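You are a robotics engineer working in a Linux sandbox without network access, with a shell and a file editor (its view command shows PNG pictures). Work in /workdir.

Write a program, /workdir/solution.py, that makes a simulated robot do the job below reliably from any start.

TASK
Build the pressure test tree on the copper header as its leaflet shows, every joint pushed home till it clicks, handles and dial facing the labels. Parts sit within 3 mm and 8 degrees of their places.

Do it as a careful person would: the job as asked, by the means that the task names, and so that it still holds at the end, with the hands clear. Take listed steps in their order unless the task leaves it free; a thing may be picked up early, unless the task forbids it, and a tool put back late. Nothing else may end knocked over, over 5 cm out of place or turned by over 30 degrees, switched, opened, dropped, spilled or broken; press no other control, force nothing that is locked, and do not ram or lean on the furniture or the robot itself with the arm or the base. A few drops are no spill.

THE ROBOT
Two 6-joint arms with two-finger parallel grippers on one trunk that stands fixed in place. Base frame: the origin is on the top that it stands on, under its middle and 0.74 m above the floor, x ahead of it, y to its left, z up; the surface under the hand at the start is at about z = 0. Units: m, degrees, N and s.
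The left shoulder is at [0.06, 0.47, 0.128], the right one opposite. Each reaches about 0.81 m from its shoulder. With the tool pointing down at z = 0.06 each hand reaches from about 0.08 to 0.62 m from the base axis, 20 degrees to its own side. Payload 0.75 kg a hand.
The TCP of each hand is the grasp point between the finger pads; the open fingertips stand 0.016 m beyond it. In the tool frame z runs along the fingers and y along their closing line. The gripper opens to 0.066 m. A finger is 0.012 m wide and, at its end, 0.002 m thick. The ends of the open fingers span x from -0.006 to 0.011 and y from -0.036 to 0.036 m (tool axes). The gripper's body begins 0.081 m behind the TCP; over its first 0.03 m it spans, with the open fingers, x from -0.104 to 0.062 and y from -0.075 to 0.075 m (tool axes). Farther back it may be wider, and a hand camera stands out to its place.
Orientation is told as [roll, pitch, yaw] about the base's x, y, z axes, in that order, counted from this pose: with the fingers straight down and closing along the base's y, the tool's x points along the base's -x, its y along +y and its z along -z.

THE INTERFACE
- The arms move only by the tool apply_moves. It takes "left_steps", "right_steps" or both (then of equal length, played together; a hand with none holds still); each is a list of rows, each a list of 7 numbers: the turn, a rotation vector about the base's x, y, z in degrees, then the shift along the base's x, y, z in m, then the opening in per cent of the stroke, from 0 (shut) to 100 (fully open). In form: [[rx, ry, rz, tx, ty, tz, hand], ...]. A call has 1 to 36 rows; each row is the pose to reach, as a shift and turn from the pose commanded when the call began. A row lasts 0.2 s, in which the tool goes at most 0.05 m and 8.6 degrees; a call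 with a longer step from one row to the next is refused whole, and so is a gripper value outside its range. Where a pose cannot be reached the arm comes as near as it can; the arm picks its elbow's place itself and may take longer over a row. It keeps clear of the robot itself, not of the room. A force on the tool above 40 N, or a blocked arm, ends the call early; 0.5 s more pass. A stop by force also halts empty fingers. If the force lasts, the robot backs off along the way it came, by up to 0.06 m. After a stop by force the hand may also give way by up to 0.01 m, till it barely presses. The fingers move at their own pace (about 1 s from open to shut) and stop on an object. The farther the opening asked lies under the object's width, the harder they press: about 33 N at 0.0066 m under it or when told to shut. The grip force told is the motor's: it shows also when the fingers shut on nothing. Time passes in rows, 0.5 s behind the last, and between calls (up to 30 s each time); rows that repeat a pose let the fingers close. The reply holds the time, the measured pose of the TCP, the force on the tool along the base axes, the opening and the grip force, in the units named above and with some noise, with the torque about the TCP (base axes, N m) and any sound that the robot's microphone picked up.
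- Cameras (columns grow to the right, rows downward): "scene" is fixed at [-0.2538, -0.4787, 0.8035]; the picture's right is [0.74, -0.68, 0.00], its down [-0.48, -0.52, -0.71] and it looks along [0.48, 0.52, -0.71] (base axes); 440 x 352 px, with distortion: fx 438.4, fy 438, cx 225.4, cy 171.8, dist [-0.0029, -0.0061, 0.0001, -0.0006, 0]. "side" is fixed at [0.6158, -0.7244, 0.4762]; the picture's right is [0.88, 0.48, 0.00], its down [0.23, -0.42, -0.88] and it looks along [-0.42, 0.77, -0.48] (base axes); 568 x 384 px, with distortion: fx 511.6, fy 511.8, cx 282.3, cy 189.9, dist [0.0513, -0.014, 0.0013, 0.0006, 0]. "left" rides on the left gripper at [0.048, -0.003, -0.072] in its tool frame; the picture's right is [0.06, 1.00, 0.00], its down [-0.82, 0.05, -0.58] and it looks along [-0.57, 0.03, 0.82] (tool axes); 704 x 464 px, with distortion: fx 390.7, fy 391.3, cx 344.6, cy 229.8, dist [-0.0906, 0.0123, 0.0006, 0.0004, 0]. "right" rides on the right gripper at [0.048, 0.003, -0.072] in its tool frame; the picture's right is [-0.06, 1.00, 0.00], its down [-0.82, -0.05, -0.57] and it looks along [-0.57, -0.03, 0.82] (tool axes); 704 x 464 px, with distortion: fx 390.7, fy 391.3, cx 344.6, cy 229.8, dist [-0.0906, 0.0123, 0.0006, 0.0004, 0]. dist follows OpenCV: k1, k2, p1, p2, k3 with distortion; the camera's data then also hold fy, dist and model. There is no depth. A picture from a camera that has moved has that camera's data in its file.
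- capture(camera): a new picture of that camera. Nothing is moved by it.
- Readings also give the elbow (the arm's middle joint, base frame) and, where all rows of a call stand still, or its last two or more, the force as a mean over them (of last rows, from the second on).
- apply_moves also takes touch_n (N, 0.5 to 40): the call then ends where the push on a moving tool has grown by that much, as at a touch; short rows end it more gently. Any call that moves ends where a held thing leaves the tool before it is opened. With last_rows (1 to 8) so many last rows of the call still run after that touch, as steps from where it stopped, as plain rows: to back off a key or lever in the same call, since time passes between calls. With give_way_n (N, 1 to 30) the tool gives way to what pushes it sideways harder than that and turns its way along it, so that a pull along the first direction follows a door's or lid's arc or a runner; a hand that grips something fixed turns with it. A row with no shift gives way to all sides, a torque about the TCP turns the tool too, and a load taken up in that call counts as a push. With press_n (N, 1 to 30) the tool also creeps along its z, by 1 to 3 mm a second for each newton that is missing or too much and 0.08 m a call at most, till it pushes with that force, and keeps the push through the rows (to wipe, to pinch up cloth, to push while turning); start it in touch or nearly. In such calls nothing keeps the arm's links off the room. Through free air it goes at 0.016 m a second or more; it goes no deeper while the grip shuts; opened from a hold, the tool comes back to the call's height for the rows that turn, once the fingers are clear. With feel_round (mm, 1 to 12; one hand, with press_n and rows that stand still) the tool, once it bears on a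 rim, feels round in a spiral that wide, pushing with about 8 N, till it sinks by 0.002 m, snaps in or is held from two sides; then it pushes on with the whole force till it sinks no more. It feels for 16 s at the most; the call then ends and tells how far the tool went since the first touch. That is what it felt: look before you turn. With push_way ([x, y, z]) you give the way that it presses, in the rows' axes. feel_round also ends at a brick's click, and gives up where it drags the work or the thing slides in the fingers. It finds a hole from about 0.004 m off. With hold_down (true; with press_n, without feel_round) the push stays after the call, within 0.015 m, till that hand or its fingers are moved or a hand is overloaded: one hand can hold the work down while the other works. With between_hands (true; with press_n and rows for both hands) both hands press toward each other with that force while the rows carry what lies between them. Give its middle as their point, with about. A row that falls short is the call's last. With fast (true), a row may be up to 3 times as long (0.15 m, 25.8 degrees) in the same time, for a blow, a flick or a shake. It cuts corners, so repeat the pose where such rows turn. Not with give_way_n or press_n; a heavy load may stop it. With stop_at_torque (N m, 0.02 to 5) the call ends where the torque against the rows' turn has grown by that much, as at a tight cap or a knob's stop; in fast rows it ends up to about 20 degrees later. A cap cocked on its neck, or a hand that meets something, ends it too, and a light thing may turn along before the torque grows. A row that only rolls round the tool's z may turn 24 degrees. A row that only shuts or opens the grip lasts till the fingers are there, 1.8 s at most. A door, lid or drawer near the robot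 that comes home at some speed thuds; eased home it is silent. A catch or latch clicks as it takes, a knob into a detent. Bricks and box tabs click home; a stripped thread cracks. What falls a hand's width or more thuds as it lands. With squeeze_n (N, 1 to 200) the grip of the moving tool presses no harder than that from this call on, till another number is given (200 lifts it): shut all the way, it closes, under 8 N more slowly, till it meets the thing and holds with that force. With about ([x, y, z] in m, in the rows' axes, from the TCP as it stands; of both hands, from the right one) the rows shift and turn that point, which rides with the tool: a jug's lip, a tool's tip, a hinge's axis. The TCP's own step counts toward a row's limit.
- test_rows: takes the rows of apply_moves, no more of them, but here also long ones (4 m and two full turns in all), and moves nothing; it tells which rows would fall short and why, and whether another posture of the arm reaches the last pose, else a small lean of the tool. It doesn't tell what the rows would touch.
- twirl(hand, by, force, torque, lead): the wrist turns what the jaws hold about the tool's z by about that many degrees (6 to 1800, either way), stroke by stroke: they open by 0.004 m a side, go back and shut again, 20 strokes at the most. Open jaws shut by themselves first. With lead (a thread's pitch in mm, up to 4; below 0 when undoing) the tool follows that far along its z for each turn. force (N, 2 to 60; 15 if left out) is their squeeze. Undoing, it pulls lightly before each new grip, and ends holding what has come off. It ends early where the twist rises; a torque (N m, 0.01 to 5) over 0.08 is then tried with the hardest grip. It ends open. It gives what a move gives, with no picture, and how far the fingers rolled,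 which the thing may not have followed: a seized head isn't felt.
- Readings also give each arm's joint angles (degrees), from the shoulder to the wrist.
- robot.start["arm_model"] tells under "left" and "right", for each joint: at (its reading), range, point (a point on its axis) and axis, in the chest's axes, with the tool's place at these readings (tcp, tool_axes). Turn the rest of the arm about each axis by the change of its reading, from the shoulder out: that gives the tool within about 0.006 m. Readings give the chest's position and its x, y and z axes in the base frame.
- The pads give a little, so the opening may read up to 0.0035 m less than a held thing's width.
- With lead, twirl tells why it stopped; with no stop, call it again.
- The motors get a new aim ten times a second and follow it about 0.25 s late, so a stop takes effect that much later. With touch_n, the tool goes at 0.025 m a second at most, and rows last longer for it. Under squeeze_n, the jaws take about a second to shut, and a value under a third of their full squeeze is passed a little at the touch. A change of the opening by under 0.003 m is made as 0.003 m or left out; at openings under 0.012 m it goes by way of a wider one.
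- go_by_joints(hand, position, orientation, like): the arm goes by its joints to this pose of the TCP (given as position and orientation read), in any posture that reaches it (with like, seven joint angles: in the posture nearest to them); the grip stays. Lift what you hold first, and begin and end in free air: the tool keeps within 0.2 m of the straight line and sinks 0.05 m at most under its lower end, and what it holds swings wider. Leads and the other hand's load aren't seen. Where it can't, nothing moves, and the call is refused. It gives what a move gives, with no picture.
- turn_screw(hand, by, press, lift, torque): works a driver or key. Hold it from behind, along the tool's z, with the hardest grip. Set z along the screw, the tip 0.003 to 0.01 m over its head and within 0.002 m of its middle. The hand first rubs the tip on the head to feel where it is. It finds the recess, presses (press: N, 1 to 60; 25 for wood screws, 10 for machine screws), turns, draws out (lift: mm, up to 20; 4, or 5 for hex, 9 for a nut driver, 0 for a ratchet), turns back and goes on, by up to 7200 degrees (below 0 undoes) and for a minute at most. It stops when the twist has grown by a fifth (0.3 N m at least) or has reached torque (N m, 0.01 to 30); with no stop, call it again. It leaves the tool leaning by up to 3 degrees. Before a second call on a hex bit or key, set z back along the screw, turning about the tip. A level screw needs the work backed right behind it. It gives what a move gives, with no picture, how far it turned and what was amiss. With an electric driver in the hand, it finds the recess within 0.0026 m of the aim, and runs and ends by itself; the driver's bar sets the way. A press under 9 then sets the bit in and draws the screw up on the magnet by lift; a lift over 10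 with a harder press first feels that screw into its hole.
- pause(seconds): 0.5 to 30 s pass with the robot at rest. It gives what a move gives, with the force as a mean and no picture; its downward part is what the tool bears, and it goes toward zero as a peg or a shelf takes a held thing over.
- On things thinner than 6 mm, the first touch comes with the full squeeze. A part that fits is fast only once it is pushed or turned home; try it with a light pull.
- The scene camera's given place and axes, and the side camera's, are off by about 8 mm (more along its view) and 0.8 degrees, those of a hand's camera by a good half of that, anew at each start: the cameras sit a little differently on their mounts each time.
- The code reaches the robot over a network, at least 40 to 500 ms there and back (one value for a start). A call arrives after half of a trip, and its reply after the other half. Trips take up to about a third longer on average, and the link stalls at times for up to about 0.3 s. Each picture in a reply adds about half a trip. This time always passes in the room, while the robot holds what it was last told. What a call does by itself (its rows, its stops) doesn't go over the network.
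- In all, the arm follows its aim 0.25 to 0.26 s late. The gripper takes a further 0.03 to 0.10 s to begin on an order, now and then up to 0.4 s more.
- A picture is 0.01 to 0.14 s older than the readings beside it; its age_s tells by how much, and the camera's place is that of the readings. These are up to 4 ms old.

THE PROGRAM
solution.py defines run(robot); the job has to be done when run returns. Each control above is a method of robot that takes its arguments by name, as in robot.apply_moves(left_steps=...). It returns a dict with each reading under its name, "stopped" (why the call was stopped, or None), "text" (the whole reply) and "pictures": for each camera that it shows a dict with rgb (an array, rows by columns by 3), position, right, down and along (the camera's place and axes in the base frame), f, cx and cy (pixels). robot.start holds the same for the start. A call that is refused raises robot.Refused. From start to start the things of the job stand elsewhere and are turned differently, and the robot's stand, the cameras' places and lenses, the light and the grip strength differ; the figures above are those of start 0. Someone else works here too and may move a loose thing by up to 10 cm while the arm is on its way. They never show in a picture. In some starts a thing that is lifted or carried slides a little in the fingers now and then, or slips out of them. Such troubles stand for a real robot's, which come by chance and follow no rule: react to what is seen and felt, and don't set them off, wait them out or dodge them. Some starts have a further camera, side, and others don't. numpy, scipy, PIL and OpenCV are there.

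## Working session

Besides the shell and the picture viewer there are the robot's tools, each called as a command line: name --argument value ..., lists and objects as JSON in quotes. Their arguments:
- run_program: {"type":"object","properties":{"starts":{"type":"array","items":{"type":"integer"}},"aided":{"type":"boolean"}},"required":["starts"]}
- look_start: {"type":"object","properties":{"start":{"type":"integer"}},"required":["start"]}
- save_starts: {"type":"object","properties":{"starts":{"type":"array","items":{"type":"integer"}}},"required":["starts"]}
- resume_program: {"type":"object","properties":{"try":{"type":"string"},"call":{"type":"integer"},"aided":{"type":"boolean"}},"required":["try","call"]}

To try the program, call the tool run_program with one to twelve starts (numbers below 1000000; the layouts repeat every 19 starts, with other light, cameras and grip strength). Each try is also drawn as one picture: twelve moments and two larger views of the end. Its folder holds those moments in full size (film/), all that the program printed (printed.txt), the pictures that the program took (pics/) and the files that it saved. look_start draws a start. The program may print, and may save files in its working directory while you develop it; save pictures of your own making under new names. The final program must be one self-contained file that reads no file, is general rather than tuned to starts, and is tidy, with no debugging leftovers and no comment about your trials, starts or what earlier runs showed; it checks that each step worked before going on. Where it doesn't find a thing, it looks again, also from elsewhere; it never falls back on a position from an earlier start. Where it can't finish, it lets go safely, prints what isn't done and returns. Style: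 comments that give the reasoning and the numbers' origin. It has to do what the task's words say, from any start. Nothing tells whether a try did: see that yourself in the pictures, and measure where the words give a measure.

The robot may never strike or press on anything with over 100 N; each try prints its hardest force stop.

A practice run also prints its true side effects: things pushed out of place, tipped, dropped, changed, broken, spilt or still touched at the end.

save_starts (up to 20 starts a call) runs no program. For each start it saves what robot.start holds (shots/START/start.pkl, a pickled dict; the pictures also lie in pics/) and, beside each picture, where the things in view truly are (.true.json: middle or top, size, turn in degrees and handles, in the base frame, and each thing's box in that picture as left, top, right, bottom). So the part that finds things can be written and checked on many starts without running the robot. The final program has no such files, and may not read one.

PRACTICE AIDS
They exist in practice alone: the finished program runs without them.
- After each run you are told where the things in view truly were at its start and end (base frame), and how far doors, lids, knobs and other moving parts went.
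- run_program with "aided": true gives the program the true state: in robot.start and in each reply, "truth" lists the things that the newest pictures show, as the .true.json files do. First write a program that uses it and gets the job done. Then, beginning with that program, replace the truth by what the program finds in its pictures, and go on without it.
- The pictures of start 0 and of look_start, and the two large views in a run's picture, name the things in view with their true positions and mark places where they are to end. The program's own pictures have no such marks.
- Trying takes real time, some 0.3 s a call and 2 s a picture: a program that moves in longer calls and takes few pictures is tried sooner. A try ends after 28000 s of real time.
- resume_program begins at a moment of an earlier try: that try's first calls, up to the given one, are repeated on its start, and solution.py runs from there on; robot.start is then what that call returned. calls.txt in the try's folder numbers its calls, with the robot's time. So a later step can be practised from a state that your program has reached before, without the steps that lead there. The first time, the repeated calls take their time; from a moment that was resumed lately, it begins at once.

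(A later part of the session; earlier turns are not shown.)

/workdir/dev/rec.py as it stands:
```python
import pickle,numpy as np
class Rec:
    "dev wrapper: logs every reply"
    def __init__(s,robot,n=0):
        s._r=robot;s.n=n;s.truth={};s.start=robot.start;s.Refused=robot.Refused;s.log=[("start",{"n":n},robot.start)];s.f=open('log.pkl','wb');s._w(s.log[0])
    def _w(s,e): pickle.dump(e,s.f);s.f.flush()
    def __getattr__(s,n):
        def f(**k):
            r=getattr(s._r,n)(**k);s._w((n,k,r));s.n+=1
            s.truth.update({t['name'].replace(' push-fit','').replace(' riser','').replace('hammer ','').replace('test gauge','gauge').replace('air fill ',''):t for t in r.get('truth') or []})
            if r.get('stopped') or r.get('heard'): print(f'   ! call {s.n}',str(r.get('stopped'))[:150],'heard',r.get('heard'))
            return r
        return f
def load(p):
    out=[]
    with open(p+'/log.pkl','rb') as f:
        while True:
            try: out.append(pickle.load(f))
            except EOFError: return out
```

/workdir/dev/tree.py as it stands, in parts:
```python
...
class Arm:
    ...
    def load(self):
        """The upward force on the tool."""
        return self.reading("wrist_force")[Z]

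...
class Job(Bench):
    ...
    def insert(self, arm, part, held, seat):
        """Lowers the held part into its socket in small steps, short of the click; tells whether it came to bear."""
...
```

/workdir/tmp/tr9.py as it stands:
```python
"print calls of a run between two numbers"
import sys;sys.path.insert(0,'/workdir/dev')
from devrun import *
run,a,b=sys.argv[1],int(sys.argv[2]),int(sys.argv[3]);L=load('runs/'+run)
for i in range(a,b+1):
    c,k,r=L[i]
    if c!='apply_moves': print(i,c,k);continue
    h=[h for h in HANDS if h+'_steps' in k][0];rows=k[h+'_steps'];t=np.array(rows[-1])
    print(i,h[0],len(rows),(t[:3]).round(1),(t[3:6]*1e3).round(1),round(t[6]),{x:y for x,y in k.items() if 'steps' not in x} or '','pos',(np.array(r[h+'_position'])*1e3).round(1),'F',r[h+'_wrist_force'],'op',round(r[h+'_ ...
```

```bash
cd /workdir; export OMP_NUM_THREADS=1 OPENBLAS_NUM_THREADS=1; cat > tmp/n1.py <<'EOF'
import sys,glob,os,re;sys.path.insert(0,'/workdir/dev')
from devrun import *
for run,key in (('034_start39','trim'),('034_start40','leaflet')):
    L=load('/workdir/runs/'+run);prev={}
    for i,(name,k,r) in enumerate(L):
        for t in r.get('truth') or []:
            if key in t['name']:
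                c=(tuple(t.get('centre') or t.get('top')),t.get('yaw'))
                if prev.get(t['name'],(None,))[0]!=c: print(run,i,'last seen',prev.get(t['name'],(0,0))[1],t['name'],c,t.get('size'))
                prev[t['name']]=(c,i)
EOF
python tmp/n1.py; grep "^==" runs/034_start39/log.txt | head -40
```

```text
034_start39 0 last seen 0 shower trim plate ((0.285, -0.38, 0.017), -90.0) [0.17, 0.17, 0.033]
034_start39 638 last seen 637 shower trim plate ((0.284, -0.384, 0.017), -89.0) [0.17, 0.17, 0.033]
034_start40 0 last seen 0 pressure test tree leaflet ((0.589, 0.2, 0.133), -90.0) [0.42, 0.193, 0.265]
034_start40 5 last seen 0 shower valve leaflet ((0.589, -0.52, 0.133), -90.0) [0.42, 0.193, 0.265]
034_start40 330 last seen 329 pressure test tree leaflet ((0.593, 0.2, 0.133), -89.0) [0.42, 0.193, 0.265]
== prepared: call 85 t=206 cpu=46
== bring red pipe: call 85 t=206 cpu=58
== press red pipe: call 135 t=311 cpu=61
== bring blue pipe: call 153 t=343 cpu=61
== press blue pipe: call 196 t=410 cpu=64
== bring white pipe: call 213 t=437 cpu=64
== search white pipe: call 259 t=514 cpu=66
== press white pipe: call 269 t=546 cpu=67
== bring red valve: call 290 t=583 cpu=67
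== twist red valve: call 327 t=654 cpu=73
== twist red valve: call 346 t=683 cpu=75
== press red valve: call 365 t=716 cpu=77
== bring blue valve: call 387 t=753 cpu=77
== press blue valve: call 419 t=812 cpu=81
== bring white valve: call 440 t=847 cpu=81
== search white valve: call 491 t=946 cpu=91
== bring white valve: call 500 t=966 cpu=96
== press white valve: call 536 t=1039 cpu=99
== bring arrestor: call 557 t=1076 cpu=99
== square_up red valve: call 595 t=1136 cpu=102
== press arrestor: call 604 t=1171 cpu=104
== bring gauge: call 624 t=1205 cpu=104
== twist gauge: call 663 t=1269 cpu=106
== square_up blue valve: call 682 t=1312 cpu=107
== press gauge: call 691 t=1334 cpu=110
== bring nipple: call 710 t=1369 cpu=110
== square_up white valve: call 750 t=1435 cpu=113
== press nipple: call 759 t=1463 cpu=115
== end: call 784 t=1511 cpu=115
```

```bash
cd /workdir; export OMP_NUM_THREADS=1 OPENBLAS_NUM_THREADS=1; python tmp/tr9.py 034_start39 624 642; awk '/== bring gauge/{f=1} f' runs/034_start39/log.txt | head -12; python tmp/tr9.py 034_start40 318 334; grep -n "^==" runs/034_start40/log.txt | sed -n 8,14p; cat tmp/sheet.py
```

```text
624 l 4 [0.3 0.4 0.2] [ 0.9 -1.  15. ] 0  pos [304.6 183.5 306.3] F [-2.1, 3.2, -2.9] op 0.0  
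625 l 11 [ 0.3 -0.3 59.4] [-37.2 274.5 -37. ] 0  pos [268.2 456.5 272.5] F [1.6, -1.0, 1.5] op 0.0  
626 r 29 [ -2.2  -1.3 169.1] [  -7.1  207.3 -197.7] 100  pos [ 264.9 -261.2   87.6] F [-1.0, -0.3, 1.4] op 65.6  
627 capture {'camera': 'right'}
628 r 1 [0. 0. 0.] [0. 0. 0.] 52  pos [ 265.  -260.9   86.7] F [0.6, 0.6, 1.8] op 33.6  
629 r 4 [ 0.1 -0.4  0.1] [ -0.1   0.1 -18.4] 52  pos [ 265.  -260.1   69.3] F [-0.4, 0.6, 1.4] op 33.6  
630 r 4 [-0.1 -0.3 -0. ] [  0.   -0.4 -15. ] 52  pos [ 264.6 -261.1   54.6] F [1.1, -0.2, 0.8] op 33.6  
631 capture {'camera': 'right'}
632 r 3 [-0.   0.1 -0.2] [  0.3   0.2 -11.9] 52  pos [ 265.2 -260.6   42.2] F [0.8, 0.7, 2.3] op 33.6  
633 r 3 [ 0.1 -0.  -0.2] [-0.1 -0.2 -7.5] 52  pos [ 264.7 -261.    34.5] F [0.4, 0.3, 0.5] op 33.6  
634 r 3 [ 0.1 -0.   0. ] [ 0.3  0.1 -4.9] 52  pos [ 265.5 -260.1   29.9] F [0.0, 0.5, 1.6] op 33.6  
635 r 3 [-0.   0.1  0. ] [-0.3 -0.5 -3.3] 52  pos [ 264.6 -261.    26.6] F [-0.5, 0.1, 1.7] op 33.6  
636 r 3 [0.  0.  0.1] [ 0.4  0.1 -3. ] 52  pos [ 265.1 -260.6   23. ] F [-0.2, 0.6, 1.3] op 33.6  
637 r 1 [0. 0. 0.] [0. 0. 0.] 0  pos [ 264.9 -260.8   22.8] F [0.9, 0.3, 4.5] op 20.9  
638 r 4 [0. 0. 0.] [-0.2 -0.  25.2] 0  pos [ 260.2 -265.9   39.2] F [-0.5, 0.3, -2.8] op 20.9  
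639 r 4 [ 1.5 -1.3  0.1] [ 4.3  5.  28.9] 0  pos [ 264.9 -261.2   66.3] F [0.6, -0.6, -2.5] op 20.9  
640 capture {'camera': 'right'}
641 r 28 [ 16.9 -89.3  30. ] [ 24.5 353.8 156.7] 0  pos [294.5  95.8 221.2] F [0.0, -3.2, -1.2] op 20.9  
642 capture {'camera': 'right'}
== bring gauge: call 624 t=1205 cpu=104
pick gauge right 4.45 [11.0 -0.0 31.0] 90.00 [45.2 1.7 130.6 0.6 46.9 -121.7]
  sight gauge [-0.0 -0.1 -0.2 -0.0 0.2 -0.4] 0.66 127 0.64
  sight gauge [0.3 0.1 -0.1 -0.2 -0.1 -0.4] 0.70 133 0.67
  at grasp [-0.0 -0.1 -0.0 -0.0 0.2 -0.6] [-0.2 0.6 1.3]
  grip 20.90 19.00
  in hand [-1.2 -0.1 -0.9 0.9 -0.0 0.1] 0.57 1.04
  in hand [1.4 -0.0 0.0 0.0 -0.1 0.1] 0.67 1.01
  insert [-0.0 -0.3 23.6] -0.30 20.8/-1 18.6/1 13.4/-1 10.1/-1 6.1/1 1.6/1 1.5/0 1.2/3 1.1/4 1.1/4 1.0/6 [0.4 -0.4 0.1 -0.5 0.2 1.0] [-0.2 0.7 6.3]
  sight gauge [0.3 -0.0 2.3 -1.3 -1.2 -0.5] 0.96 84 0.79
  socket [-1.3 -1.2 0.7] -147.65 0.27
   truth ([0.299, 0.099, 0.193], 120.0, 1) seated True home False
318 l 3 [ 0.1  0.  -0.2] [-0.4 -0.6 -3.5] 0  pos [292.3 285.5 161.1] F [0.7, 1.5, 0.5] op 25.5  
319 l 3 [-0.1 -0.  -0.2] [-0.4 -0.1 -3.5] 0  pos [291.7 286.  156.8] F [1.3, 1.3, 0.3] op 25.5  
320 l 3 [-0.  0. -0.] [ 0. -0.  4.] 0  pos [291.7 286.  156.8] F [2.7, -0.6, -1.5] op 25.5  
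321 l 3 [-0.1 -0.1  0. ] [ 0. -0.  4.] 0  pos [291.9 286.2 157.2] F [2.1, -0.4, -3.8] op 25.5  
322 l 3 [-0.3 -0.1  0. ] [-0.1 -0.2  4. ] 0  pos [291.8 285.9 160.4] F [2.6, -1.0, -4.4] op 25.5  
323 l 3 [-0.4 -0.2  0. ] [-0.  0.  4.] 0  pos [291.6 285.8 164.5] F [2.3, 0.0, -4.7] op 25.5  
324 l 3 [ 0.  -0.2  0.1] [0.1 0.1 4. ] 0  pos [291.3 285.6 168.1] F [3.0, -0.2, -3.6] op 25.5  
325 l 3 [-0.1 -0.1 -0. ] [0.4 0.2 4. ] 0  pos [291.1 285.6 172.5] F [0.1, -1.1, -2.7] op 25.5  
326 l 3 [-0.2 -0.2  0. ] [0.5 0.2 4. ] 0  pos [291.3 285.2 176.8] F [0.2, -0.7, -2.6] op 25.5  
327 l 4 [-0.   0.  -0.1] [ 0.1 -0.1 16.4] 0  pos [291.2 284.5 192.5] F [-0.3, -0.8, -3.2] op 25.5  
328 l 4 [-0.  -0.1 -0.3] [ 0.3  0.3 20.7] 0  pos [292.1 284.9 213. ] F [-0.3, 0.0, -3.1] op 25.5  
329 capture {'camera': 'left'}
330 l 34 [  35.9  102.2 -106.6] [ 117.4  -36.6 -146.1] 0  pos [410.2 245.9 126.8] F [-1.8, 1.1, -1.1] op 0.0 stopped in row 32 (left hand): the held thing left thud
331 pause {'seconds': 1}
332 l 13 [14.2  0.3 72.7] [-67.9  83.5  86.5] 0  pos [345.6 327.1 210.8] F [1.6, -1.7, -0.1] op 0.0  
333 l 1 [0. 0. 0.] [0. 0. 0.] 100  pos [344.1 327.8 211.8] F [2.3, -1.4, -0.5] op 66.1  
334 capture {'camera': 'left'}
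95:== bring red valve: call 290 t=486 cpu=73
117:== search red valve: call 331 t=554 cpu=80
119:== bring red valve: call 373 t=617 cpu=83
134:== press red valve: call 406 t=673 cpu=87
142:== bring blue valve: call 428 t=704 cpu=87
166:== search blue valve: call 477 t=780 cpu=97
168:== bring blue valve: call 486 t=791 cpu=98
import cv2,numpy as np,sys,glob,os
def sheet(run,names,out='/workdir/tmp/m.png',cols=3,s=0.6):
    ims=[]
    for n in names:
        f=glob.glob(f'/workdir/runs/{run}/pics/{int(n):03d}_*.png')[0]
        im=cv2.resize(cv2.imread(f),None,fx=s,fy=s,interpolation=cv2.INTER_AREA);cv2.putText(im,os.path.basename(f)[:-4],(5,15),0,.5,(0,255,255),1);ims.append(im)
    while len(ims)%cols: ims.append(ims[0]*0)
    cv2.imwrite(out,np.vstack([np.hstack(ims[i:i+cols]) for i in range(0,len(ims),cols)]))
if __name__=='__main__': sheet(sys.argv[1],sys.argv[2:])
```

run_program --starts '[41,42,48,49,50,51,52,53,54,55,56,57]' --aided true

```text
start 41: the program ran to its end; ended at 1689 s after 986 calls; force stops 0; side effects: none; picture: runs/039_start41/film.png
truly, at the start (base frame, m): red riser pipe middle [0.29, -0.142, 0.036], turned -90.0 degrees; red push-fit valve middle [0.429, -0.015, 0.019], turned 124.0 degrees; hammer arrestor middle [0.402, 0.029, 0.013], turned 176.0 degrees; blue riser pipe middle [0.22, -0.142, 0.036], turned -90.0 degrees; blue push-fit valve middle [0.342, 0.313, 0.018], turned -63.0 degrees; test gauge middle [0.221, -0.275, 0.011], turned -58.0 degrees; white riser pipe middle [0.36, -0.142, 0.036], turned -90.0 degrees; white push-fit valve middle [0.137, 0.34, 0.02], turned 158.0 degrees; air fill nipple middle [0.079, -0.128, 0.011], turned -20.0 degrees; pressure test tree leaflet middle [0.589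, 0.05, 0.133], turned -90.0 degrees; shower trim plate middle [0.285, -0.43, 0.017], turned -90.0 degrees; shower lever middle [0.43, -0.438, 0.018], turned 180.0 degrees
truly, at the end (base frame, m): red riser pipe middle [0.3, 0.135, 0.083], turned 12.0 degrees; red push-fit valve middle [0.293, 0.135, 0.132], turned -87.0 degrees; hammer arrestor middle [0.3, 0.135, 0.195], turned 153.0 degrees; blue riser pipe middle [0.3, 0.05, 0.083], turned -53.0 degrees; blue push-fit valve middle [0.293, 0.05, 0.132], turned -93.0 degrees; test gauge middle [0.299, 0.05, 0.192], turned -89.0 degrees; white riser pipe middle [0.3, -0.035, 0.083], turned -120.0 degrees; white push-fit valve middle [0.293, -0.035, 0.132], turned -90.0 degrees; air fill nipple middle [0.298, -0.036, 0.18], turned -138.0 degrees; shower trim plate middle [0.285, -0.43, 0.017], turned -90.0 degrees; shower lever middle [0.43, -0.438, 0.018], turned 180.0 degrees; shower valve leaflet middle [0.589, -0.67, 0.133], turned -90.0 degrees
bring:15 search:7 laid:3 drag:1 twist:2 press:9 felt:3 rev:2 slip:2
header [302.73  54.37] missing ['nipple']
THINK AGAIN get at
9 home; yaws [('2.1', '3.0'), ('-3.3', '-3.0'), ('-0.8', '0.0'), ('0.6', '1.0')]

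start 42: the program ran to its end; ended at 1396 s after 785 calls; force stops 0; side effects: none; picture: runs/039_start42/film.png
truly, at the start (base frame, m): red riser pipe middle [0.29, -0.242, 0.036], turned -90.0 degrees; red push-fit valve middle [0.158, 0.093, 0.017], turned -7.0 degrees; hammer arrestor middle [0.422, -0.13, 0.013], turned 121.0 degrees; blue riser pipe middle [0.22, -0.242, 0.036], turned -90.0 degrees; blue push-fit valve middle [0.416, 0.143, 0.02], turned -90.0 degrees; test gauge middle [0.261, -0.381, 0.011], turned -56.0 degrees; white riser pipe middle [0.36, -0.242, 0.036], turned -90.0 degrees; white push-fit valve middle [0.179, -0.075, 0.017], turned 2.0 degrees; air fill nipple middle [0.402, -0.07, 0.011], turned -93.0 degrees; pressure test tree leaflet middle [0.589, -0.05, 0.133], turned -90.0 degrees; shower lever middle [0.43, -0.538, 0.018], turned 180.0 degrees; shower trim plate middle [0.285, -0.53, 0.017], turned -90.0 degrees
truly, at the end (base frame, m): red riser pipe middle [0.3, 0.035, 0.083], turned -92.0 degrees; red push-fit valve middle [0.293, 0.035, 0.132], turned -91.0 degrees; hammer arrestor middle [0.3, 0.035, 0.195], turned -129.0 degrees; blue riser pipe middle [0.3, -0.05, 0.083], turned -110.0 degrees; blue push-fit valve middle [0.293, -0.05, 0.132], turned -89.0 degrees; test gauge middle [0.3, -0.051, 0.192], turned -88.0 degrees; white riser pipe middle [0.3, -0.135, 0.083], turned -60.0 degrees; white push-fit valve middle [0.293, -0.135, 0.132], turned -88.0 degrees; air fill nipple middle [0.3, -0.135, 0.18], turned -149.0 degrees; shower trim plate middle [0.285, -0.53, 0.017], turned -90.0 degrees; shower lever middle [0.43, -0.538, 0.018], turned 180.0 degrees
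bring:11 search:2 laid:2 twist:1 press:9 rev:2
9 home; yaws [('-1.2', '-1.0'), ('0.3', '1.0'), ('1.1', '2.0'), ('1.3', '2.0')]

start 48: the program ran to its end; ended at 1291 s after 761 calls; force stops 0; side effects: none; picture: runs/039_start48/film.png
truly, at the start (base frame, m): red riser pipe middle [0.29, -0.192, 0.036], turned -90.0 degrees; red push-fit valve middle [0.392, 0.317, 0.02], turned 36.0 degrees; hammer arrestor middle [0.191, 0.039, 0.013], turned 49.0 degrees; blue riser pipe middle [0.22, -0.192, 0.036], turned -90.0 degrees; blue push-fit valve middle [0.381, 0.155, 0.019], turned 131.0 degrees; test gauge middle [0.37, 0.034, 0.011], turned 20.0 degrees; white riser pipe middle [0.36, -0.192, 0.036], turned -90.0 degrees; white push-fit valve middle [0.121, 0.197, 0.017], turned 118.0 degrees; air fill nipple middle [0.396, -0.092, 0.011], turned -11.0 degrees; pressure test tree leaflet middle [0.578, -0.027, 0.133], turned -88.0 degrees; shower trim plate middle [0.285, -0.48, 0.017], turned -90.0 degrees; shower lever middle [0.43, -0.488, 0.018], turned 180.0 degrees
truly, at the end (base frame, m): red riser pipe middle [0.3, 0.085, 0.083], turned -108.0 degrees; red push-fit valve middle [0.293, 0.085, 0.132], turned -91.0 degrees; hammer arrestor middle [0.299, 0.085, 0.195], turned 70.0 degrees; blue riser pipe middle [0.3, 0.0, 0.083], turned -15.0 degrees; blue push-fit valve middle [0.293, 0.0, 0.132], turned -89.0 degrees; test gauge middle [0.299, 0.001, 0.192], turned -91.0 degrees; white riser pipe middle [0.3, -0.085, 0.083], turned -84.0 degrees; white push-fit valve middle [0.293, -0.085, 0.132], turned -89.0 degrees; air fill nipple middle [0.299, -0.085, 0.18], turned 89.0 degrees; shower trim plate middle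 [0.285, -0.48, 0.017], turned -90.0 degrees; shower lever middle [0.43, -0.488, 0.018], turned 180.0 degrees; shower valve leaflet middle [0.589, -0.72, 0.133], turned -90.0 degrees
bring:9 search:1 drag:1 twist:4 press:10 felt:4
9 home; yaws [('-1.5', '-1.0'), ('0.4', '1.0'), ('1.2', '1.0'), ('-0.8', '-1.0')]

start 49: the program ran to its end; ended at 1603 s after 858 calls; force stops 0; side effects: none; picture: runs/039_start49/film.png
truly, at the start (base frame, m): red riser pipe middle [0.29, -0.142, 0.036], turned -90.0 degrees; red push-fit valve middle [0.266, 0.307, 0.019], turned -112.0 degrees; hammer arrestor middle [0.447, -0.204, 0.013], turned 12.0 degrees; blue riser pipe middle [0.22, -0.142, 0.036], turned -90.0 degrees; blue push-fit valve middle [0.197, 0.31, 0.017], turned -94.0 degrees; test gauge middle [0.417, 0.088, 0.011], turned 173.0 degrees; white riser pipe middle [0.36, -0.142, 0.036], turned -90.0 degrees; white push-fit valve middle [0.218, 0.105, 0.02], turned -11.0 degrees; air fill nipple middle [0.316, -0.283, 0.011], turned 17.0 degrees; pressure test tree leaflet middle [0.589, 0.05, 0.133], turned -90.0 degrees; shower trim plate middle [0.285, -0.43, 0.017], turned -90.0 degrees; shower lever middle [0.43, -0.438, 0.018], turned 180.0 degrees
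truly, at the end (base frame, m): red riser pipe middle [0.3, 0.135, 0.083], turned -104.0 degrees; red push-fit valve middle [0.293, 0.135, 0.132], turned -91.0 degrees; hammer arrestor middle [0.299, 0.135, 0.195], turned -109.0 degrees; blue riser pipe middle [0.3, 0.05, 0.083], turned -66.0 degrees; blue push-fit valve middle [0.293, 0.05, 0.132], turned -90.0 degrees; test gauge middle [0.298, 0.05, 0.192], turned -87.0 degrees; white riser pipe middle [0.3, -0.035, 0.083], turned -83.0 degrees; white push-fit valve middle [0.293, -0.035, 0.132], turned -89.0 degrees; air fill nipple middle [0.299, -0.036, 0.18], turned 116.0 degrees; shower trim plate middle [0.285, -0.43, 0.017], turned -90.0 degrees; shower lever middle [0.43, -0.438, 0.018], turned 180.0 degrees; shower valve leaflet middle [0.589, -0.67, 0.133], turned -90.0 degrees
bring:11 search:2 laid:2 twist:4 press:10 felt:4 rev:2
9 home; yaws [('-1.0', '-1.0'), ('0.8', '0.0'), ('1.7', '1.0'), ('3.1', '3.0')]

start 50: the program ran to its end; ended at 1816 s after 933 calls; force stops 0; side effects: none; picture: runs/039_start50/film.png
truly, at the start (base frame, m): red riser pipe middle [0.29, -0.192, 0.036], turned -90.0 degrees; red push-fit valve middle [0.342, 0.308, 0.017], turned 123.0 degrees; hammer arrestor middle [0.379, 0.041, 0.013], turned 147.0 degrees; blue riser pipe middle [0.22, -0.192, 0.036], turned -90.0 degrees; blue push-fit valve middle [0.215, 0.063, 0.029], turned 38.0 degrees; test gauge middle [0.178, -0.316, 0.011], turned -127.0 degrees; white riser pipe middle [0.36, -0.192, 0.036], turned -90.0 degrees; white push-fit valve middle [0.437, -0.066, 0.02], turned -47.0 degrees; air fill nipple middle [0.469, -0.202, 0.011], turned 99.0 degrees; pressure test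 tree leaflet middle [0.564, 0.072, 0.133], turned -87.0 degrees; shower trim plate middle [0.285, -0.48, 0.017], turned -90.0 degrees; shower lever middle [0.43, -0.488, 0.018], turned 180.0 degrees
truly, at the end (base frame, m): red riser pipe middle [0.3, 0.085, 0.083], turned -85.0 degrees; red push-fit valve middle [0.294, 0.085, 0.132], turned -91.0 degrees; hammer arrestor middle [0.3, 0.086, 0.195], turned 69.0 degrees; blue riser pipe middle [0.3, 0.0, 0.083], turned -58.0 degrees; blue push-fit valve middle [0.293, 0.0, 0.132], turned -89.0 degrees; test gauge middle [0.299, 0.002, 0.192], turned -90.0 degrees; white riser pipe middle [0.3, -0.085, 0.083], turned -62.0 degrees; white push-fit valve middle [0.293, -0.085, 0.132], turned -90.0 degrees; air fill nipple middle [0.3, -0.085, 0.18], turned 104.0 degrees; shower trim plate middle [0.285, -0.48, 0.017], turned -90.0 degrees; shower lever middle [0.43, -0.488, 0.018], turned 180.0 degrees; shower valve leaflet middle [0.589, -0.72, 0.133], turned -90.0 degrees
bring:13 search:5 laid:2 twist:5 press:9 felt:6 rev:2 slip:1
9 home; yaws [('-1.2', '-1.0'), ('1.1', '1.0'), ('-0.0', '0.0'), ('0.2', '0.0')]

start 51: the program ran to its end; ended at 1466 s after 835 calls; force stops 1, the hardest at 56 N; side effects: none; picture: runs/039_start51/film.png
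truly, at the start (base frame, m): red riser pipe middle [0.29, -0.092, 0.036], turned -90.0 degrees; red push-fit valve middle [0.423, 0.167, 0.02], turned 32.0 degrees; hammer arrestor middle [0.147, -0.208, 0.013], turned 145.0 degrees; blue riser pipe middle [0.22, -0.092, 0.036], turned -90.0 degrees; blue push-fit valve middle [0.41, 0.3, 0.019], turned 160.0 degrees; test gauge middle [0.3, -0.22, 0.011], turned -56.0 degrees; white riser pipe middle [0.36, -0.092, 0.036], turned -90.0 degrees; white push-fit valve middle [0.144, 0.276, 0.02], turned -93.0 degrees; air fill nipple middle [0.129, 0.121, 0.011], turned 30.0 degrees; pressure test tree leaflet middle [0.589, 0.1, 0.133], turned -90.0 degrees; shower trim plate middle [0.285, -0.38, 0.017], turned -90.0 degrees; shower lever middle [0.43, -0.388, 0.018], turned 180.0 degrees
truly, at the end (base frame, m): red riser pipe middle [0.3, 0.185, 0.083], turned -105.0 degrees; red push-fit valve middle [0.293, 0.185, 0.132], turned -89.0 degrees; hammer arrestor middle [0.299, 0.186, 0.195], turned -115.0 degrees; blue riser pipe middle [0.3, 0.1, 0.083], turned -94.0 degrees; blue push-fit valve middle [0.293, 0.1, 0.132], turned -91.0 degrees; test gauge middle [0.299, 0.1, 0.192], turned -92.0 degrees; white riser pipe middle [0.3, 0.015, 0.083], turned -122.0 degrees; white push-fit valve middle [0.293, 0.016, 0.132], turned -93.0 degrees; air fill nipple middle [0.299, 0.016, 0.18], turned 64.0 degrees; shower trim plate middle [0.285, -0.38, 0.017], turned -90.0 degrees; shower lever middle [0.43, -0.388, 0.018], turned 180.0 degrees; shower valve leaflet middle [0.589, -0.62, 0.133], turned -90.0 degrees; chrome sleeve middle [0.368, -0.8, 0.025], turned -90.0 degrees
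bring:12 search:3 laid:2 twist:1 press:9 felt:1 rev:2
! call 506 stopped in row 3 (left hand): the force on the tool passed its limit at 56 N (the readings are from
9 home; yaws [('0.7', '1.0'), ('0.1', '-1.0'), ('-2.9', '-3.0'), ('-1.6', '-2.0')]

start 52: the program ran to its end; ended at 1420 s after 826 calls; force stops 0; side effects: none; picture: runs/039_start52/film.png
truly, at the start (base frame, m): red riser pipe middle [0.29, -0.242, 0.036], turned -90.0 degrees; red push-fit valve middle [0.455, -0.162, 0.02], turned -24.0 degrees; hammer arrestor middle [0.143, -0.245, 0.013], turned -179.0 degrees; blue riser pipe middle [0.22, -0.242, 0.036], turned -90.0 degrees; blue push-fit valve middle [0.397, 0.086, 0.02], turned -178.0 degrees; test gauge middle [0.418, -0.343, 0.011], turned 83.0 degrees; white riser pipe middle [0.36, -0.242, 0.036], turned -90.0 degrees; white push-fit valve middle [0.206, 0.063, 0.017], turned -46.0 degrees; air fill nipple middle [0.407, -0.041, 0.011], turned 144.0 degrees; shower trim plate middle [0.285, -0.53, 0.017], turned -90.0 degrees; shower lever middle [0.43, -0.538, 0.018], turned 180.0 degrees; pressure test tree leaflet middle [0.585, -0.053, 0.133], turned -91.0 degrees
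truly, at the end (base frame, m): red riser pipe middle [0.3, 0.035, 0.083], turned -93.0 degrees; red push-fit valve middle [0.293, 0.035, 0.132], turned -91.0 degrees; hammer arrestor middle [0.3, 0.036, 0.195], turned -18.0 degrees; blue riser pipe middle [0.3, -0.05, 0.083], turned -90.0 degrees; blue push-fit valve middle [0.293, -0.05, 0.132], turned -90.0 degrees; test gauge middle [0.3, -0.05, 0.192], turned -89.0 degrees; white riser pipe middle [0.3, -0.135, 0.083], turned -89.0 degrees; white push-fit valve middle [0.293, -0.136, 0.132], turned -88.0 degrees; air fill nipple middle [0.3, -0.136, 0.18], turned -144.0 degrees; shower trim plate middle [0.285, -0.53, 0.017], turned -90.0 degrees; shower lever middle [0.43, -0.538, 0.018], turned 180.0 degrees
bring:12 search:2 laid:2 twist:2 press:9 felt:1 rev:2 touched:1
9 home; yaws [('-1.0', '-1.0'), ('-0.3', '0.0'), ('1.7', '2.0'), ('0.7', '1.0')]

start 53: the program ran to its end; ended at 1302 s after 685 calls; force stops 1, the hardest at 41 N; side effects: none; picture: runs/039_start53/film.png
truly, at the start (base frame, m): red riser pipe middle [0.29, -0.192, 0.036], turned -90.0 degrees; red push-fit valve middle [0.206, 0.259, 0.017], turned -48.0 degrees; hammer arrestor middle [0.424, 0.014, 0.013], turned 14.0 degrees; blue riser pipe middle [0.22, -0.192, 0.036], turned -90.0 degrees; blue push-fit valve middle [0.211, -0.099, 0.023], turned 162.0 degrees; test gauge middle [0.514, -0.306, 0.011], turned -11.0 degrees; white riser pipe middle [0.36, -0.192, 0.036], turned -90.0 degrees; white push-fit valve middle [0.17, 0.162, 0.021], turned -136.0 degrees; air fill nipple middle [0.405, -0.097, 0.011], turned 42.0 degrees; pressure test tree leaflet middle [0.568, 0.058, 0.133],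 turned -93.0 degrees; shower trim plate middle [0.285, -0.48, 0.017], turned -90.0 degrees; shower lever middle [0.43, -0.488, 0.018], turned 180.0 degrees
truly, at the end (base frame, m): red riser pipe middle [0.3, 0.085, 0.083], turned -130.0 degrees; red push-fit valve middle [0.293, 0.085, 0.132], turned -92.0 degrees; hammer arrestor middle [0.3, 0.085, 0.195], turned -157.0 degrees; blue riser pipe middle [0.3, 0.0, 0.083], turned -46.0 degrees; blue push-fit valve middle [0.293, 0.0, 0.132], turned -91.0 degrees; test gauge middle [0.3, 0.0, 0.192], turned -91.0 degrees; white riser pipe middle [0.3, -0.085, 0.083], turned -91.0 degrees; white push-fit valve middle [0.293, -0.085, 0.132], turned -88.0 degrees; air fill nipple middle [0.299, -0.086, 0.18], turned 101.0 degrees; shower trim plate middle [0.285, -0.48, 0.017], turned -90.0 degrees; shower lever middle [0.43, -0.488, 0.018], turned 180.0 degrees; shower valve leaflet middle [0.589, -0.72, 0.133], turned -90.0 degrees
bring:9 twist:1 press:9 felt:2
! call 223 stopped in row 3 (right hand): the force on the tool passed its limit at 41 N (the readings are fro
9 home; yaws [('-2.1', '-2.0'), ('-1.3', '-1.0'), ('2.0', '2.0'), ('-0.5', '-1.0')]

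start 54: the program ran to its end; ended at 1556 s after 926 calls; force stops 0; side effects: none; picture: runs/039_start54/film.png
truly, at the start (base frame, m): red riser pipe middle [0.29, -0.242, 0.036], turned -90.0 degrees; red push-fit valve middle [0.419, 0.117, 0.021], turned -13.0 degrees; hammer arrestor middle [0.167, -0.366, 0.013], turned 74.0 degrees; blue riser pipe middle [0.22, -0.242, 0.036], turned -90.0 degrees; blue push-fit valve middle [0.18, 0.141, 0.019], turned 6.0 degrees; test gauge middle [0.151, -0.244, 0.011], turned -22.0 degrees; white riser pipe middle [0.36, -0.242, 0.036], turned -90.0 degrees; white push-fit valve middle [0.153, -0.022, 0.02], turned 81.0 degrees; air fill nipple middle [0.323, -0.384, 0.011], turned -109.0 degrees; shower trim plate middle [0.285, -0.53, 0.017], turned -90.0 degrees; shower lever middle [0.43, -0.538, 0.018], turned 180.0 degrees
truly, at the end (base frame, m): red riser pipe middle [0.3, 0.035, 0.083], turned -76.0 degrees; red push-fit valve middle [0.293, 0.035, 0.132], turned -89.0 degrees; hammer arrestor middle [0.3, 0.035, 0.195], turned -135.0 degrees; blue riser pipe middle [0.3, -0.05, 0.083], turned -120.0 degrees; blue push-fit valve middle [0.294, -0.05, 0.132], turned -87.0 degrees; test gauge middle [0.3, -0.05, 0.192], turned -91.0 degrees; white riser pipe middle [0.3, -0.135, 0.083], turned -89.0 degrees; white push-fit valve middle [0.293, -0.135, 0.132], turned -89.0 degrees; air fill nipple middle [0.3, -0.136, 0.18], turned -134.0 degrees; shower trim plate middle [0.285, -0.53, 0.017], turned -90.0 degrees; shower lever middle [0.43, -0.538, 0.018], turned 180.0 degrees
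bring:13 search:4 laid:3 twist:3 press:9 felt:5 rev:3 slip:1
9 home; yaws [('-0.1', '1.0'), ('2.7', '3.0'), ('0.7', '1.0'), ('-0.6', '-1.0')]

start 55: the program ran to its end; ended at 1594 s after 910 calls; force stops 0; side effects: none; picture: runs/039_start55/film.png
truly, at the start (base frame, m): red riser pipe middle [0.29, -0.092, 0.036], turned -90.0 degrees; red push-fit valve middle [0.25, 0.433, 0.02], turned 58.0 degrees; hammer arrestor middle [0.13, -0.166, 0.013], turned 140.0 degrees; blue riser pipe middle [0.22, -0.092, 0.036], turned -90.0 degrees; blue push-fit valve middle [0.447, 0.067, 0.017], turned -33.0 degrees; test gauge middle [0.447, -0.229, 0.011], turned -129.0 degrees; white riser pipe middle [0.36, -0.092, 0.036], turned -90.0 degrees; white push-fit valve middle [0.323, 0.286, 0.029], turned 9.0 degrees; air fill nipple middle [0.158, 0.147, 0.011], turned -81.0 degrees; pressure test tree leaflet middle [0.569, 0.102, 0.133], turned -86.0 degrees; shower trim plate middle [0.285, -0.38, 0.017], turned -90.0 degrees; shower lever middle [0.43, -0.388, 0.018], turned 180.0 degrees
truly, at the end (base frame, m): red riser pipe middle [0.3, 0.185, 0.083], turned -41.0 degrees; red push-fit valve middle [0.293, 0.185, 0.132], turned -91.0 degrees; hammer arrestor middle [0.3, 0.185, 0.195], turned -103.0 degrees; blue riser pipe middle [0.3, 0.1, 0.083], turned -152.0 degrees; blue push-fit valve middle [0.293, 0.1, 0.132], turned -90.0 degrees; test gauge middle [0.3, 0.1, 0.192], turned -87.0 degrees; white riser pipe middle [0.3, 0.015, 0.083], turned -149.0 degrees; white push-fit valve middle [0.293, 0.015, 0.132], turned -90.0 degrees; air fill nipple middle [0.299, 0.016, 0.18], turned 67.0 degrees; shower trim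 plate middle [0.285, -0.38, 0.017], turned -90.0 degrees; shower lever middle [0.43, -0.388, 0.018], turned 180.0 degrees; shower valve leaflet middle [0.589, -0.62, 0.133], turned -90.0 degrees; chrome sleeve middle [0.368, -0.8, 0.025], turned -90.0 degrees
bring:11 search:3 laid:2 twist:5 press:10 felt:6 rev:3
9 home; yaws [('-1.3', '-1.0'), ('-0.5', '0.0'), ('0.1', '0.0'), ('2.8', '3.0')]

start 56: the program ran to its end; ended at 1580 s after 835 calls; force stops 1, the hardest at 42 N; side effects: none; picture: runs/039_start56/film.png
truly, at the start (base frame, m): red riser pipe middle [0.29, -0.242, 0.036], turned -90.0 degrees; red push-fit valve middle [0.4, -0.07, 0.02], turned 138.0 degrees; hammer arrestor middle [0.429, -0.3, 0.013], turned -36.0 degrees; blue riser pipe middle [0.22, -0.242, 0.036], turned -90.0 degrees; blue push-fit valve middle [0.22, 0.078, 0.02], turned 1.0 degrees; test gauge middle [0.148, -0.079, 0.011], turned 162.0 degrees; white riser pipe middle [0.36, -0.242, 0.036], turned -90.0 degrees; white push-fit valve middle [0.373, 0.087, 0.021], turned 68.0 degrees; air fill nipple middle [0.166, -0.296, 0.011], turned 165.0 degrees; shower trim plate middle [0.285, -0.53, 0.017], turned -90.0 degrees; shower lever middle [0.43, -0.538, 0.018], turned 180.0 degrees
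truly, at the end (base frame, m): red riser pipe middle [0.3, 0.035, 0.083], turned -91.0 degrees; red push-fit valve middle [0.293, 0.035, 0.132], turned -90.0 degrees; hammer arrestor middle [0.3, 0.035, 0.195], turned -176.0 degrees; blue riser pipe middle [0.3, -0.05, 0.083], turned -89.0 degrees; blue push-fit valve middle [0.293, -0.05, 0.132], turned -90.0 degrees; test gauge middle [0.299, -0.051, 0.192], turned -90.0 degrees; white riser pipe middle [0.3, -0.135, 0.083], turned -62.0 degrees; white push-fit valve middle [0.293, -0.135, 0.132], turned -90.0 degrees; air fill nipple middle [0.299, -0.136, 0.18], turned 143.0 degrees; shower trim plate middle [0.285, -0.53, 0.017], turned -90.0 degrees; shower lever middle [0.43, -0.538, 0.018], turned 180.0 degrees
bring:12 search:3 laid:3 twist:1 press:9 felt:1 rev:2
! call 135 stopped in row 3 (right hand): the force on the tool passed its limit at 42 N (the readings are fro
9 home; yaws [('0.1', '0.0'), ('-0.5', '0.0'), ('-0.3', '0.0'), ('1.0', '0.0')]

start 57: the program ran to its end; ended at 1718 s after 925 calls; force stops 0; side effects: none; picture: runs/039_start57/film.png
truly, at the start (base frame, m): red riser pipe middle [0.29, -0.192, 0.036], turned -90.0 degrees; red push-fit valve middle [0.185, 0.131, 0.017], turned 128.0 degrees; hammer arrestor middle [0.436, -0.226, 0.013], turned -33.0 degrees; blue riser pipe middle [0.22, -0.192, 0.036], turned -90.0 degrees; blue push-fit valve middle [0.146, 0.156, 0.017], turned 13.0 degrees; test gauge middle [0.09, -0.117, 0.011], turned 146.0 degrees; white riser pipe middle [0.36, -0.192, 0.036], turned -90.0 degrees; white push-fit valve middle [0.124, -0.061, 0.021], turned -158.0 degrees; air fill nipple middle [0.394, -0.055, 0.011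], turned 58.0 degrees; pressure test tree leaflet middle [0.566, 0.058, 0.133], turned -88.0 degrees; shower trim plate middle [0.285, -0.48, 0.017], turned -90.0 degrees; shower lever middle [0.43, -0.488, 0.018], turned 180.0 degrees
truly, at the end (base frame, m): red riser pipe middle [0.3, 0.085, 0.083], turned -77.0 degrees; red push-fit valve middle [0.293, 0.085, 0.132], turned -91.0 degrees; hammer arrestor middle [0.3, 0.086, 0.195], turned -27.0 degrees; blue riser pipe middle [0.3, 0.0, 0.083], turned -121.0 degrees; blue push-fit valve middle [0.293, 0.0, 0.132], turned -92.0 degrees; test gauge middle [0.3, 0.0, 0.192], turned -90.0 degrees; white riser pipe middle [0.3, -0.085, 0.083], turned -90.0 degrees; white push-fit valve middle [0.293, -0.085, 0.132], turned -88.0 degrees; air fill nipple middle [0.3, -0.085, 0.18], turned 95.0 degrees; shower trim plate middle [0.285, -0.48, 0.017], turned -90.0 degrees; shower lever middle [0.43, -0.488, 0.018], turned 180.0 degrees; shower valve leaflet middle [0.589, -0.72, 0.133], turned -90.0 degrees
bring:13 search:4 laid:2 twist:2 press:9 felt:5 rev:3 slip:2
9 home; yaws [('-0.9', '-1.0'), ('-1.9', '-2.0'), ('2.0', '2.0'), ('0.8', '0.0')]
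```

```bash
cd /workdir; export OMP_NUM_THREADS=1 OPENBLAS_NUM_THREADS=1; ls runs | tail -14; python tmp/tr9.py 039_start51 488 510; grep -n -B12 -A6 "call 506" runs/039_start51/log.txt | cut -c1-220; grep -n -B3 -A3 "call 223" runs/039_start53/log.txt | cut -c1-220; grep -n -B3 -A3 "call 135 stop" runs/039_start56/log.txt | cut -c1-220
```

```text
034_start46
034_start47
039_start41
039_start42
039_start48
039_start49
039_start50
039_start51
039_start52
039_start53
039_start54
039_start55
039_start56
039_start57
488 capture {'camera': 'left'}
489 l 36 [  -9.9 -116.2 -109.3] [-156.1 -288.1  193.9] 0  pos [310.1 119.7 263.2] F [2.7, -1.1, -1.4] op 25.5  
490 l 5 [-0.2 15.5  6.6] [ -4.  -12.5 -42.9] 0  pos [304.1 110.1 227.8] F [-0.4, 0.8, -1.3] op 25.5  
491 capture {'camera': 'left'}
492 l 5 [ 0.7 -0.1  5.2] [ -6.8  -1.3 -32.2] 0  pos [296.5 106.2 196.7] F [1.3, 0.0, 0.0] op 25.5  
493 l 3 [0.  0.2 0.1] [ 0.5  2.  -7.6] 0  pos [296.4 108.4 189.3] F [0.1, 0.2, -0.6] op 25.5  
494 l 3 [ 0.2 -0.  -0. ] [ 0.5  0.6 -4.5] 0  pos [297.  109.8 183.7] F [-0.6, -1.3, -0.7] op 25.5  
495 l 3 [ 0.1  0.  -0.1] [ 0.1 -0.3 -2.1] 0  pos [297.4 109.2 182.1] F [-0.1, -0.9, 0.1] op 25.5  
496 l 3 [0.2 0.1 0. ] [-0.2  0.2 -3.7] 0  pos [296.3 110.5 176.9] F [0.5, -2.1, 2.8] op 25.5  
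497 l 3 [ 0.1 -0.   0.1] [ 0.4 -0.6 -3.8] 0  pos [297.6 109.5 175.4] F [-0.9, 0.2, 2.6] op 25.5  
498 l 3 [-0.   0.2  0.1] [-0.5  0.1 -3.8] 0  pos [298.5 109.1 171.6] F [0.0, 0.7, -0.1] op 25.5  
499 l 3 [ 0.1 -0.  -0.2] [-1.2  0.5 -3.7] 0  pos [298.4 109.7 170.2] F [0.6, 1.4, 3.0] op 25.5  
500 l 3 [ 0.3  0.2 -0.4] [-1.1  0.1 -3.4] 0  pos [297.8 109.9 168.8] F [1.3, -1.2, 5.8] op 25.5  
501 l 3 [ 0.2  0.3 -0.2] [-0.7 -0.  -3.5] 0  pos [297.4 110.2 166.1] F [1.6, -1.7, 5.2] op 25.5  
502 l 3 [ 0.1  0.4 -0. ] [-0.5 -0.2 -3.6] 0  pos [297.7 110.5 163.7] F [1.4, -1.8, 5.4] op 25.5  
503 l 3 [ 0.2 -0.   0.1] [-0.8 -0.3 -3.6] 0  pos [298.2 110.5 162.3] F [-0.2, 2.8, 9.4] op 25.5  
504 l 1 [0. 0. 0.] [0. 0. 0.] 64  pos [292.8 109.3 155.9] F [0.3, -1.3, 1.9] op 42.5  
505 l 4 [-1.2 -0.6  0.5] [ 1.1 17.8 16.9] 64  pos [286.7 117.2 161.6] F [11.9, -22.7, -8.0] op 43.2  
506 l 6 [-1.9 -0.3  2.3] [-1.6 42.9 32.3] 64  pos [286.2 118.  163.6] F [1.3, -1.9, 0.5] op 42.5 stopped in row 3 (left hand): the force on the too 
507 l 1 [0. 0. 0.] [0. 0. 0.] 100  pos [284.8 116.8 162.9] F [0.4, -0.1, 0.1] op 65.5  
508 capture {'camera': 'left'}
509 l 32 [  34.   -79.3 -142.7] [ 11.1 -29.1  73.7] 100  pos [297.6  89.1 236.8] F [-1.7, 2.4, -1.6] op 65.5  
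510 capture {'camera': 'left'}
163-   truth ([0.448, 0.385, 0.017], -37.0, 90) seated False home False
164-== search blue valve: call 463 t=800 cpu=98
165-   truth ([0.448, 0.385, 0.017], -37.0, 90) seated False home False
166-== bring blue valve: call 472 t=814 cpu=98
167-pick blue valve left 1.79 [-2.0 7.3 60.9] 60.00 [-2.4 29.1 94.2 23.6 74.9 -137.3]
168-  sight blue valve [-0.3 -0.3 -0.3 -0.1 0.0 -0.5] 0.78 314 0.68
169-  sight blue valve [-0.1 -0.2 0.0 0.2 -0.1 0.1] 0.62 273 0.48
170-  at grasp [0.1 -0.0 0.0 0.3 -0.4 0.4] [-0.6 -0.1 1.4]
171-  grip 25.50 27.00
172-  in hand [3.4 -0.1 -2.5 1.8 -0.1 -0.2] 0.42 1.10
173-  in hand [-2.9 -0.1 1.4 0.2 0.2 -0.6] 0.51 1.14
174-  insert [-0.7 1.0 22.1] 2.80 20.7/3 17.3/-0 16.2/3 14.8/6 12.3/5 10.0/5 8.8/9 [-0.6 0.2 0.1 1.6 0.5 8.8] [-0.2 2.8 9.4]
175:   ! call 506 stopped in row 3 (left hand): the force on the tool passed its limit at 56 N (the readings are from after the stop); the commanded pose is now the mea heard None
176-  sight blue valve [-0.6 -2.9 -0.2 0.1 -0.5 -0.5] 0.73 224 0.63
177-  socket [0.1 -0.5 8.4] -0.14 3.01
178-   truth ([0.292, 0.1, 0.14], -90.0, 3) seated True home False
179-== press blue valve: call 508 t=877 cpu=104
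180-press left 0.00
181-  sight blue valve [0.4 -0.0 -0.2 -0.1 0.4 -0.1] 0.64 192 0.45
62-  over top [0.3 -0.2 0.0 0.5 -0.0 2.3] [1.7 2.6 0.3]
63-   ! call 222 None heard snap
64-pushed True (-1 -2 3|-0.3 -1.4 -0.2) (-2 -2 9|-0.3 -2.9 -0.2) (-2 -2 18|-0.7 -3.2 -0.6) (-1 -4 23|-0.5 -3.3 -0.7) (-0 -2 32|-0.4 -3.4 -0.8) (-1 -3 37|-0.3 -1.9 -1.6)
65:   ! call 223 stopped in row 3 (right hand): the force on the tool passed its limit at 41 N (the readings are from after the stop); the commanded pose is now the me heard None
66-   truth ([0.3, 0.0, 0.083], -46.0, 0) seated True home True
67-== bring white pipe: call 225 t=449 cpu=60
68-pick white pipe right 0.15 [-0.0 0.0 58.2] 45.00 [28.3 36.0 80.8 31.2 96.9 -141.9]
22-  in hand [-0.1 -0.1 0.1 -0.1 0.1 0.4] 0.84 1.03
23-   ! call 123 stopped in row 3 (right hand): it sank and bears again, or is held from two sides; the commanded pose is now the measured one heard None
24-  insert [-1.0 -0.5 21.1] 0.60 21.0/3 20.9/5 21.0/10 felt 13.9/-0 14.0/2 11.0/0 9.8/2 9.7/3 7.6/2 6.4/4 3.2/4 1.2/4 0.8/5 [0.4 0.2 -0.4 1.7 0.1 0.8] [4.2 3.1 5.4]
25:   ! call 135 stopped in row 3 (right hand): the force on the tool passed its limit at 42 N (the readings are from after the stop); the commanded pose is now the me heard None
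26-  sight red pipe [-0.0 -0.0 0.0 0.2 0.3 -0.2] 0.94 117 0.90
27-  socket [0.2 0.3 1.5] 0.02 0.04
28-   truth ([0.3, 0.035, 0.085], -90.0, 0) seated True home False
```

```bash
cd /workdir; head -50 runs/039_start41/log.txt | cut -c1-200
```

```text
== prepared: call 88 t=178 cpu=91
header [302.73  54.37] missing ['nipple']
== search nipple: call 88 t=178 cpu=99
   truth ([0.079, -0.128, 0.011], -20.0, 84) seated False home False
== bring red pipe: call 126 t=286 cpu=102
pick red pipe right 0.15 [-0.0 0.0 58.2] 45.00 [34.3 11.8 122.5 64.0 50.3 -116.5]
  sight white pipe [0.2 0.6 0.0 1.9 0.0 0.1] 0.68 98 0.63
  sight red pipe [-0.3 -0.2 0.0 1.6 -1.3 0.2] 0.87 107 0.84
  sight blue pipe [0.2 -0.1 -0.0 1.4 0.4 -0.1] 0.74 82 0.74
  sight white pipe [0.3 0.1 -0.0 -0.4 -0.1 -0.6] 0.83 91 0.78
  sight red pipe [0.2 0.0 -0.0 -0.6 0.3 -0.1] 0.84 110 0.81
  at grasp [0.1 0.2 -0.1 -0.0 -0.8 0.8] [-1.6 -1.0 1.2]
  grip 14.40 15.90
  drawn [-0.2 0.2 -0.2 0.8 0.0 0.3] [-1.1 -0.6 -0.1]
  drawn [-0.3 0.3 0.0 -0.6 1.0 1.0] [0.0 -0.5 -1.3]
  drawn [-0.3 0.2 0.2 -0.4 0.6 3.9] [0.8 0.3 -2.7]
  drawn [0.2 -0.0 -0.1 0.6 0.7 8.7] [1.5 0.0 -1.9]
  drawn [-0.2 -0.1 -0.3 0.8 -0.7 11.6] [0.8 0.7 -1.4]
  drawn [0.1 0.1 0.3 -0.6 -0.1 15.4] [0.4 -0.4 -2.1]
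  drawn [0.1 0.1 0.2 -0.5 0.2 19.1] [0.0 1.0 -2.3]
  drawn [0.1 0.0 0.2 -0.2 0.2 22.7] [0.9 0.7 -3.0]
  in hand [-0.0 -0.0 0.0 -1.0 1.1 0.0] 0.84 0.99
  in hand [0.1 0.1 -0.1 0.0 -0.0 0.0] 0.82 1.03
  insert [1.0 -1.9 21.4] 1.40 21.3/4 21.4/5 21.3/6 felt 20.2/7 [0.8 0.2 0.9 2.6 -4.0 20.2] [0.3 4.7 7.0]
  drawn [-0.4 0.2 0.1 0.5 -1.7 -0.5] [-0.5 2.9 5.9]
  drawn [-1.1 0.5 -0.3 1.8 -3.7 -0.3] [-0.8 0.9 3.3]
  drawn [-0.8 -0.1 -0.5 8.3 -5.3 0.2] [-1.6 -2.7 -0.6]
  drawn [0.1 -0.3 -0.2 2.5 -0.1 2.8] [-0.1 -1.5 0.3]
  in hand [-2.7 -19.0 -2.1 -13.0 0.8 8.2] 0.81 1.00
  spots
laid [292.8 -134.3 37.3] [1.4 0.2 -0.9 1.0 5.6 20.6] [-2.9 -3.9 19.8]
   truth ([0.295, -0.169, 0.027], -171.0, 90) seated False home False
== search red pipe: call 174 t=371 cpu=106
   truth ([0.295, -0.169, 0.027], -171.0, 90) seated False home False
== bring red pipe: call 186 t=406 cpu=110
== drag red pipe: call 186 t=406 cpu=110
THINK AGAIN get at
   truth ([0.295, -0.169, 0.027], -171.0, 90) seated False home False
   truth ([0.295, -0.169, 0.027], -171.0, 90) seated False home False
== search red pipe: call 186 t=406 cpu=110
   truth ([0.295, -0.169, 0.027], -171.0, 90) seated False home False
== bring red pipe: call 196 t=438 cpu=113
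pick red pipe right 0.30 [-6.0 0.1 58.7] 75.00 [40.8 8.1 120.2 21.2 46.4 108.5]
  sight red pipe [0.4 0.1 0.1 1.3 0.4 -0.6] 0.76 106 0.75
  sight red pipe [0.3 0.0 0.2 0.3 -1.9 -1.1] 0.77 114 0.75
  at grasp [0.0 -0.1 -0.1 0.7 0.6 0.2] [0.9 -0.1 0.1]
  grip 14.40 15.90
  in hand [-0.3 -0.1 1.3 -2.3 2.3 3.9] 0.82 1.10
  in hand [0.0 -0.2 -0.0 -0.1 -0.0 0.4] 0.76 1.00
   ! call 222 stopped in row 3 (right hand): it sank and bears again, or is held from two sides; the commanded pose is now the measured one heard None
```

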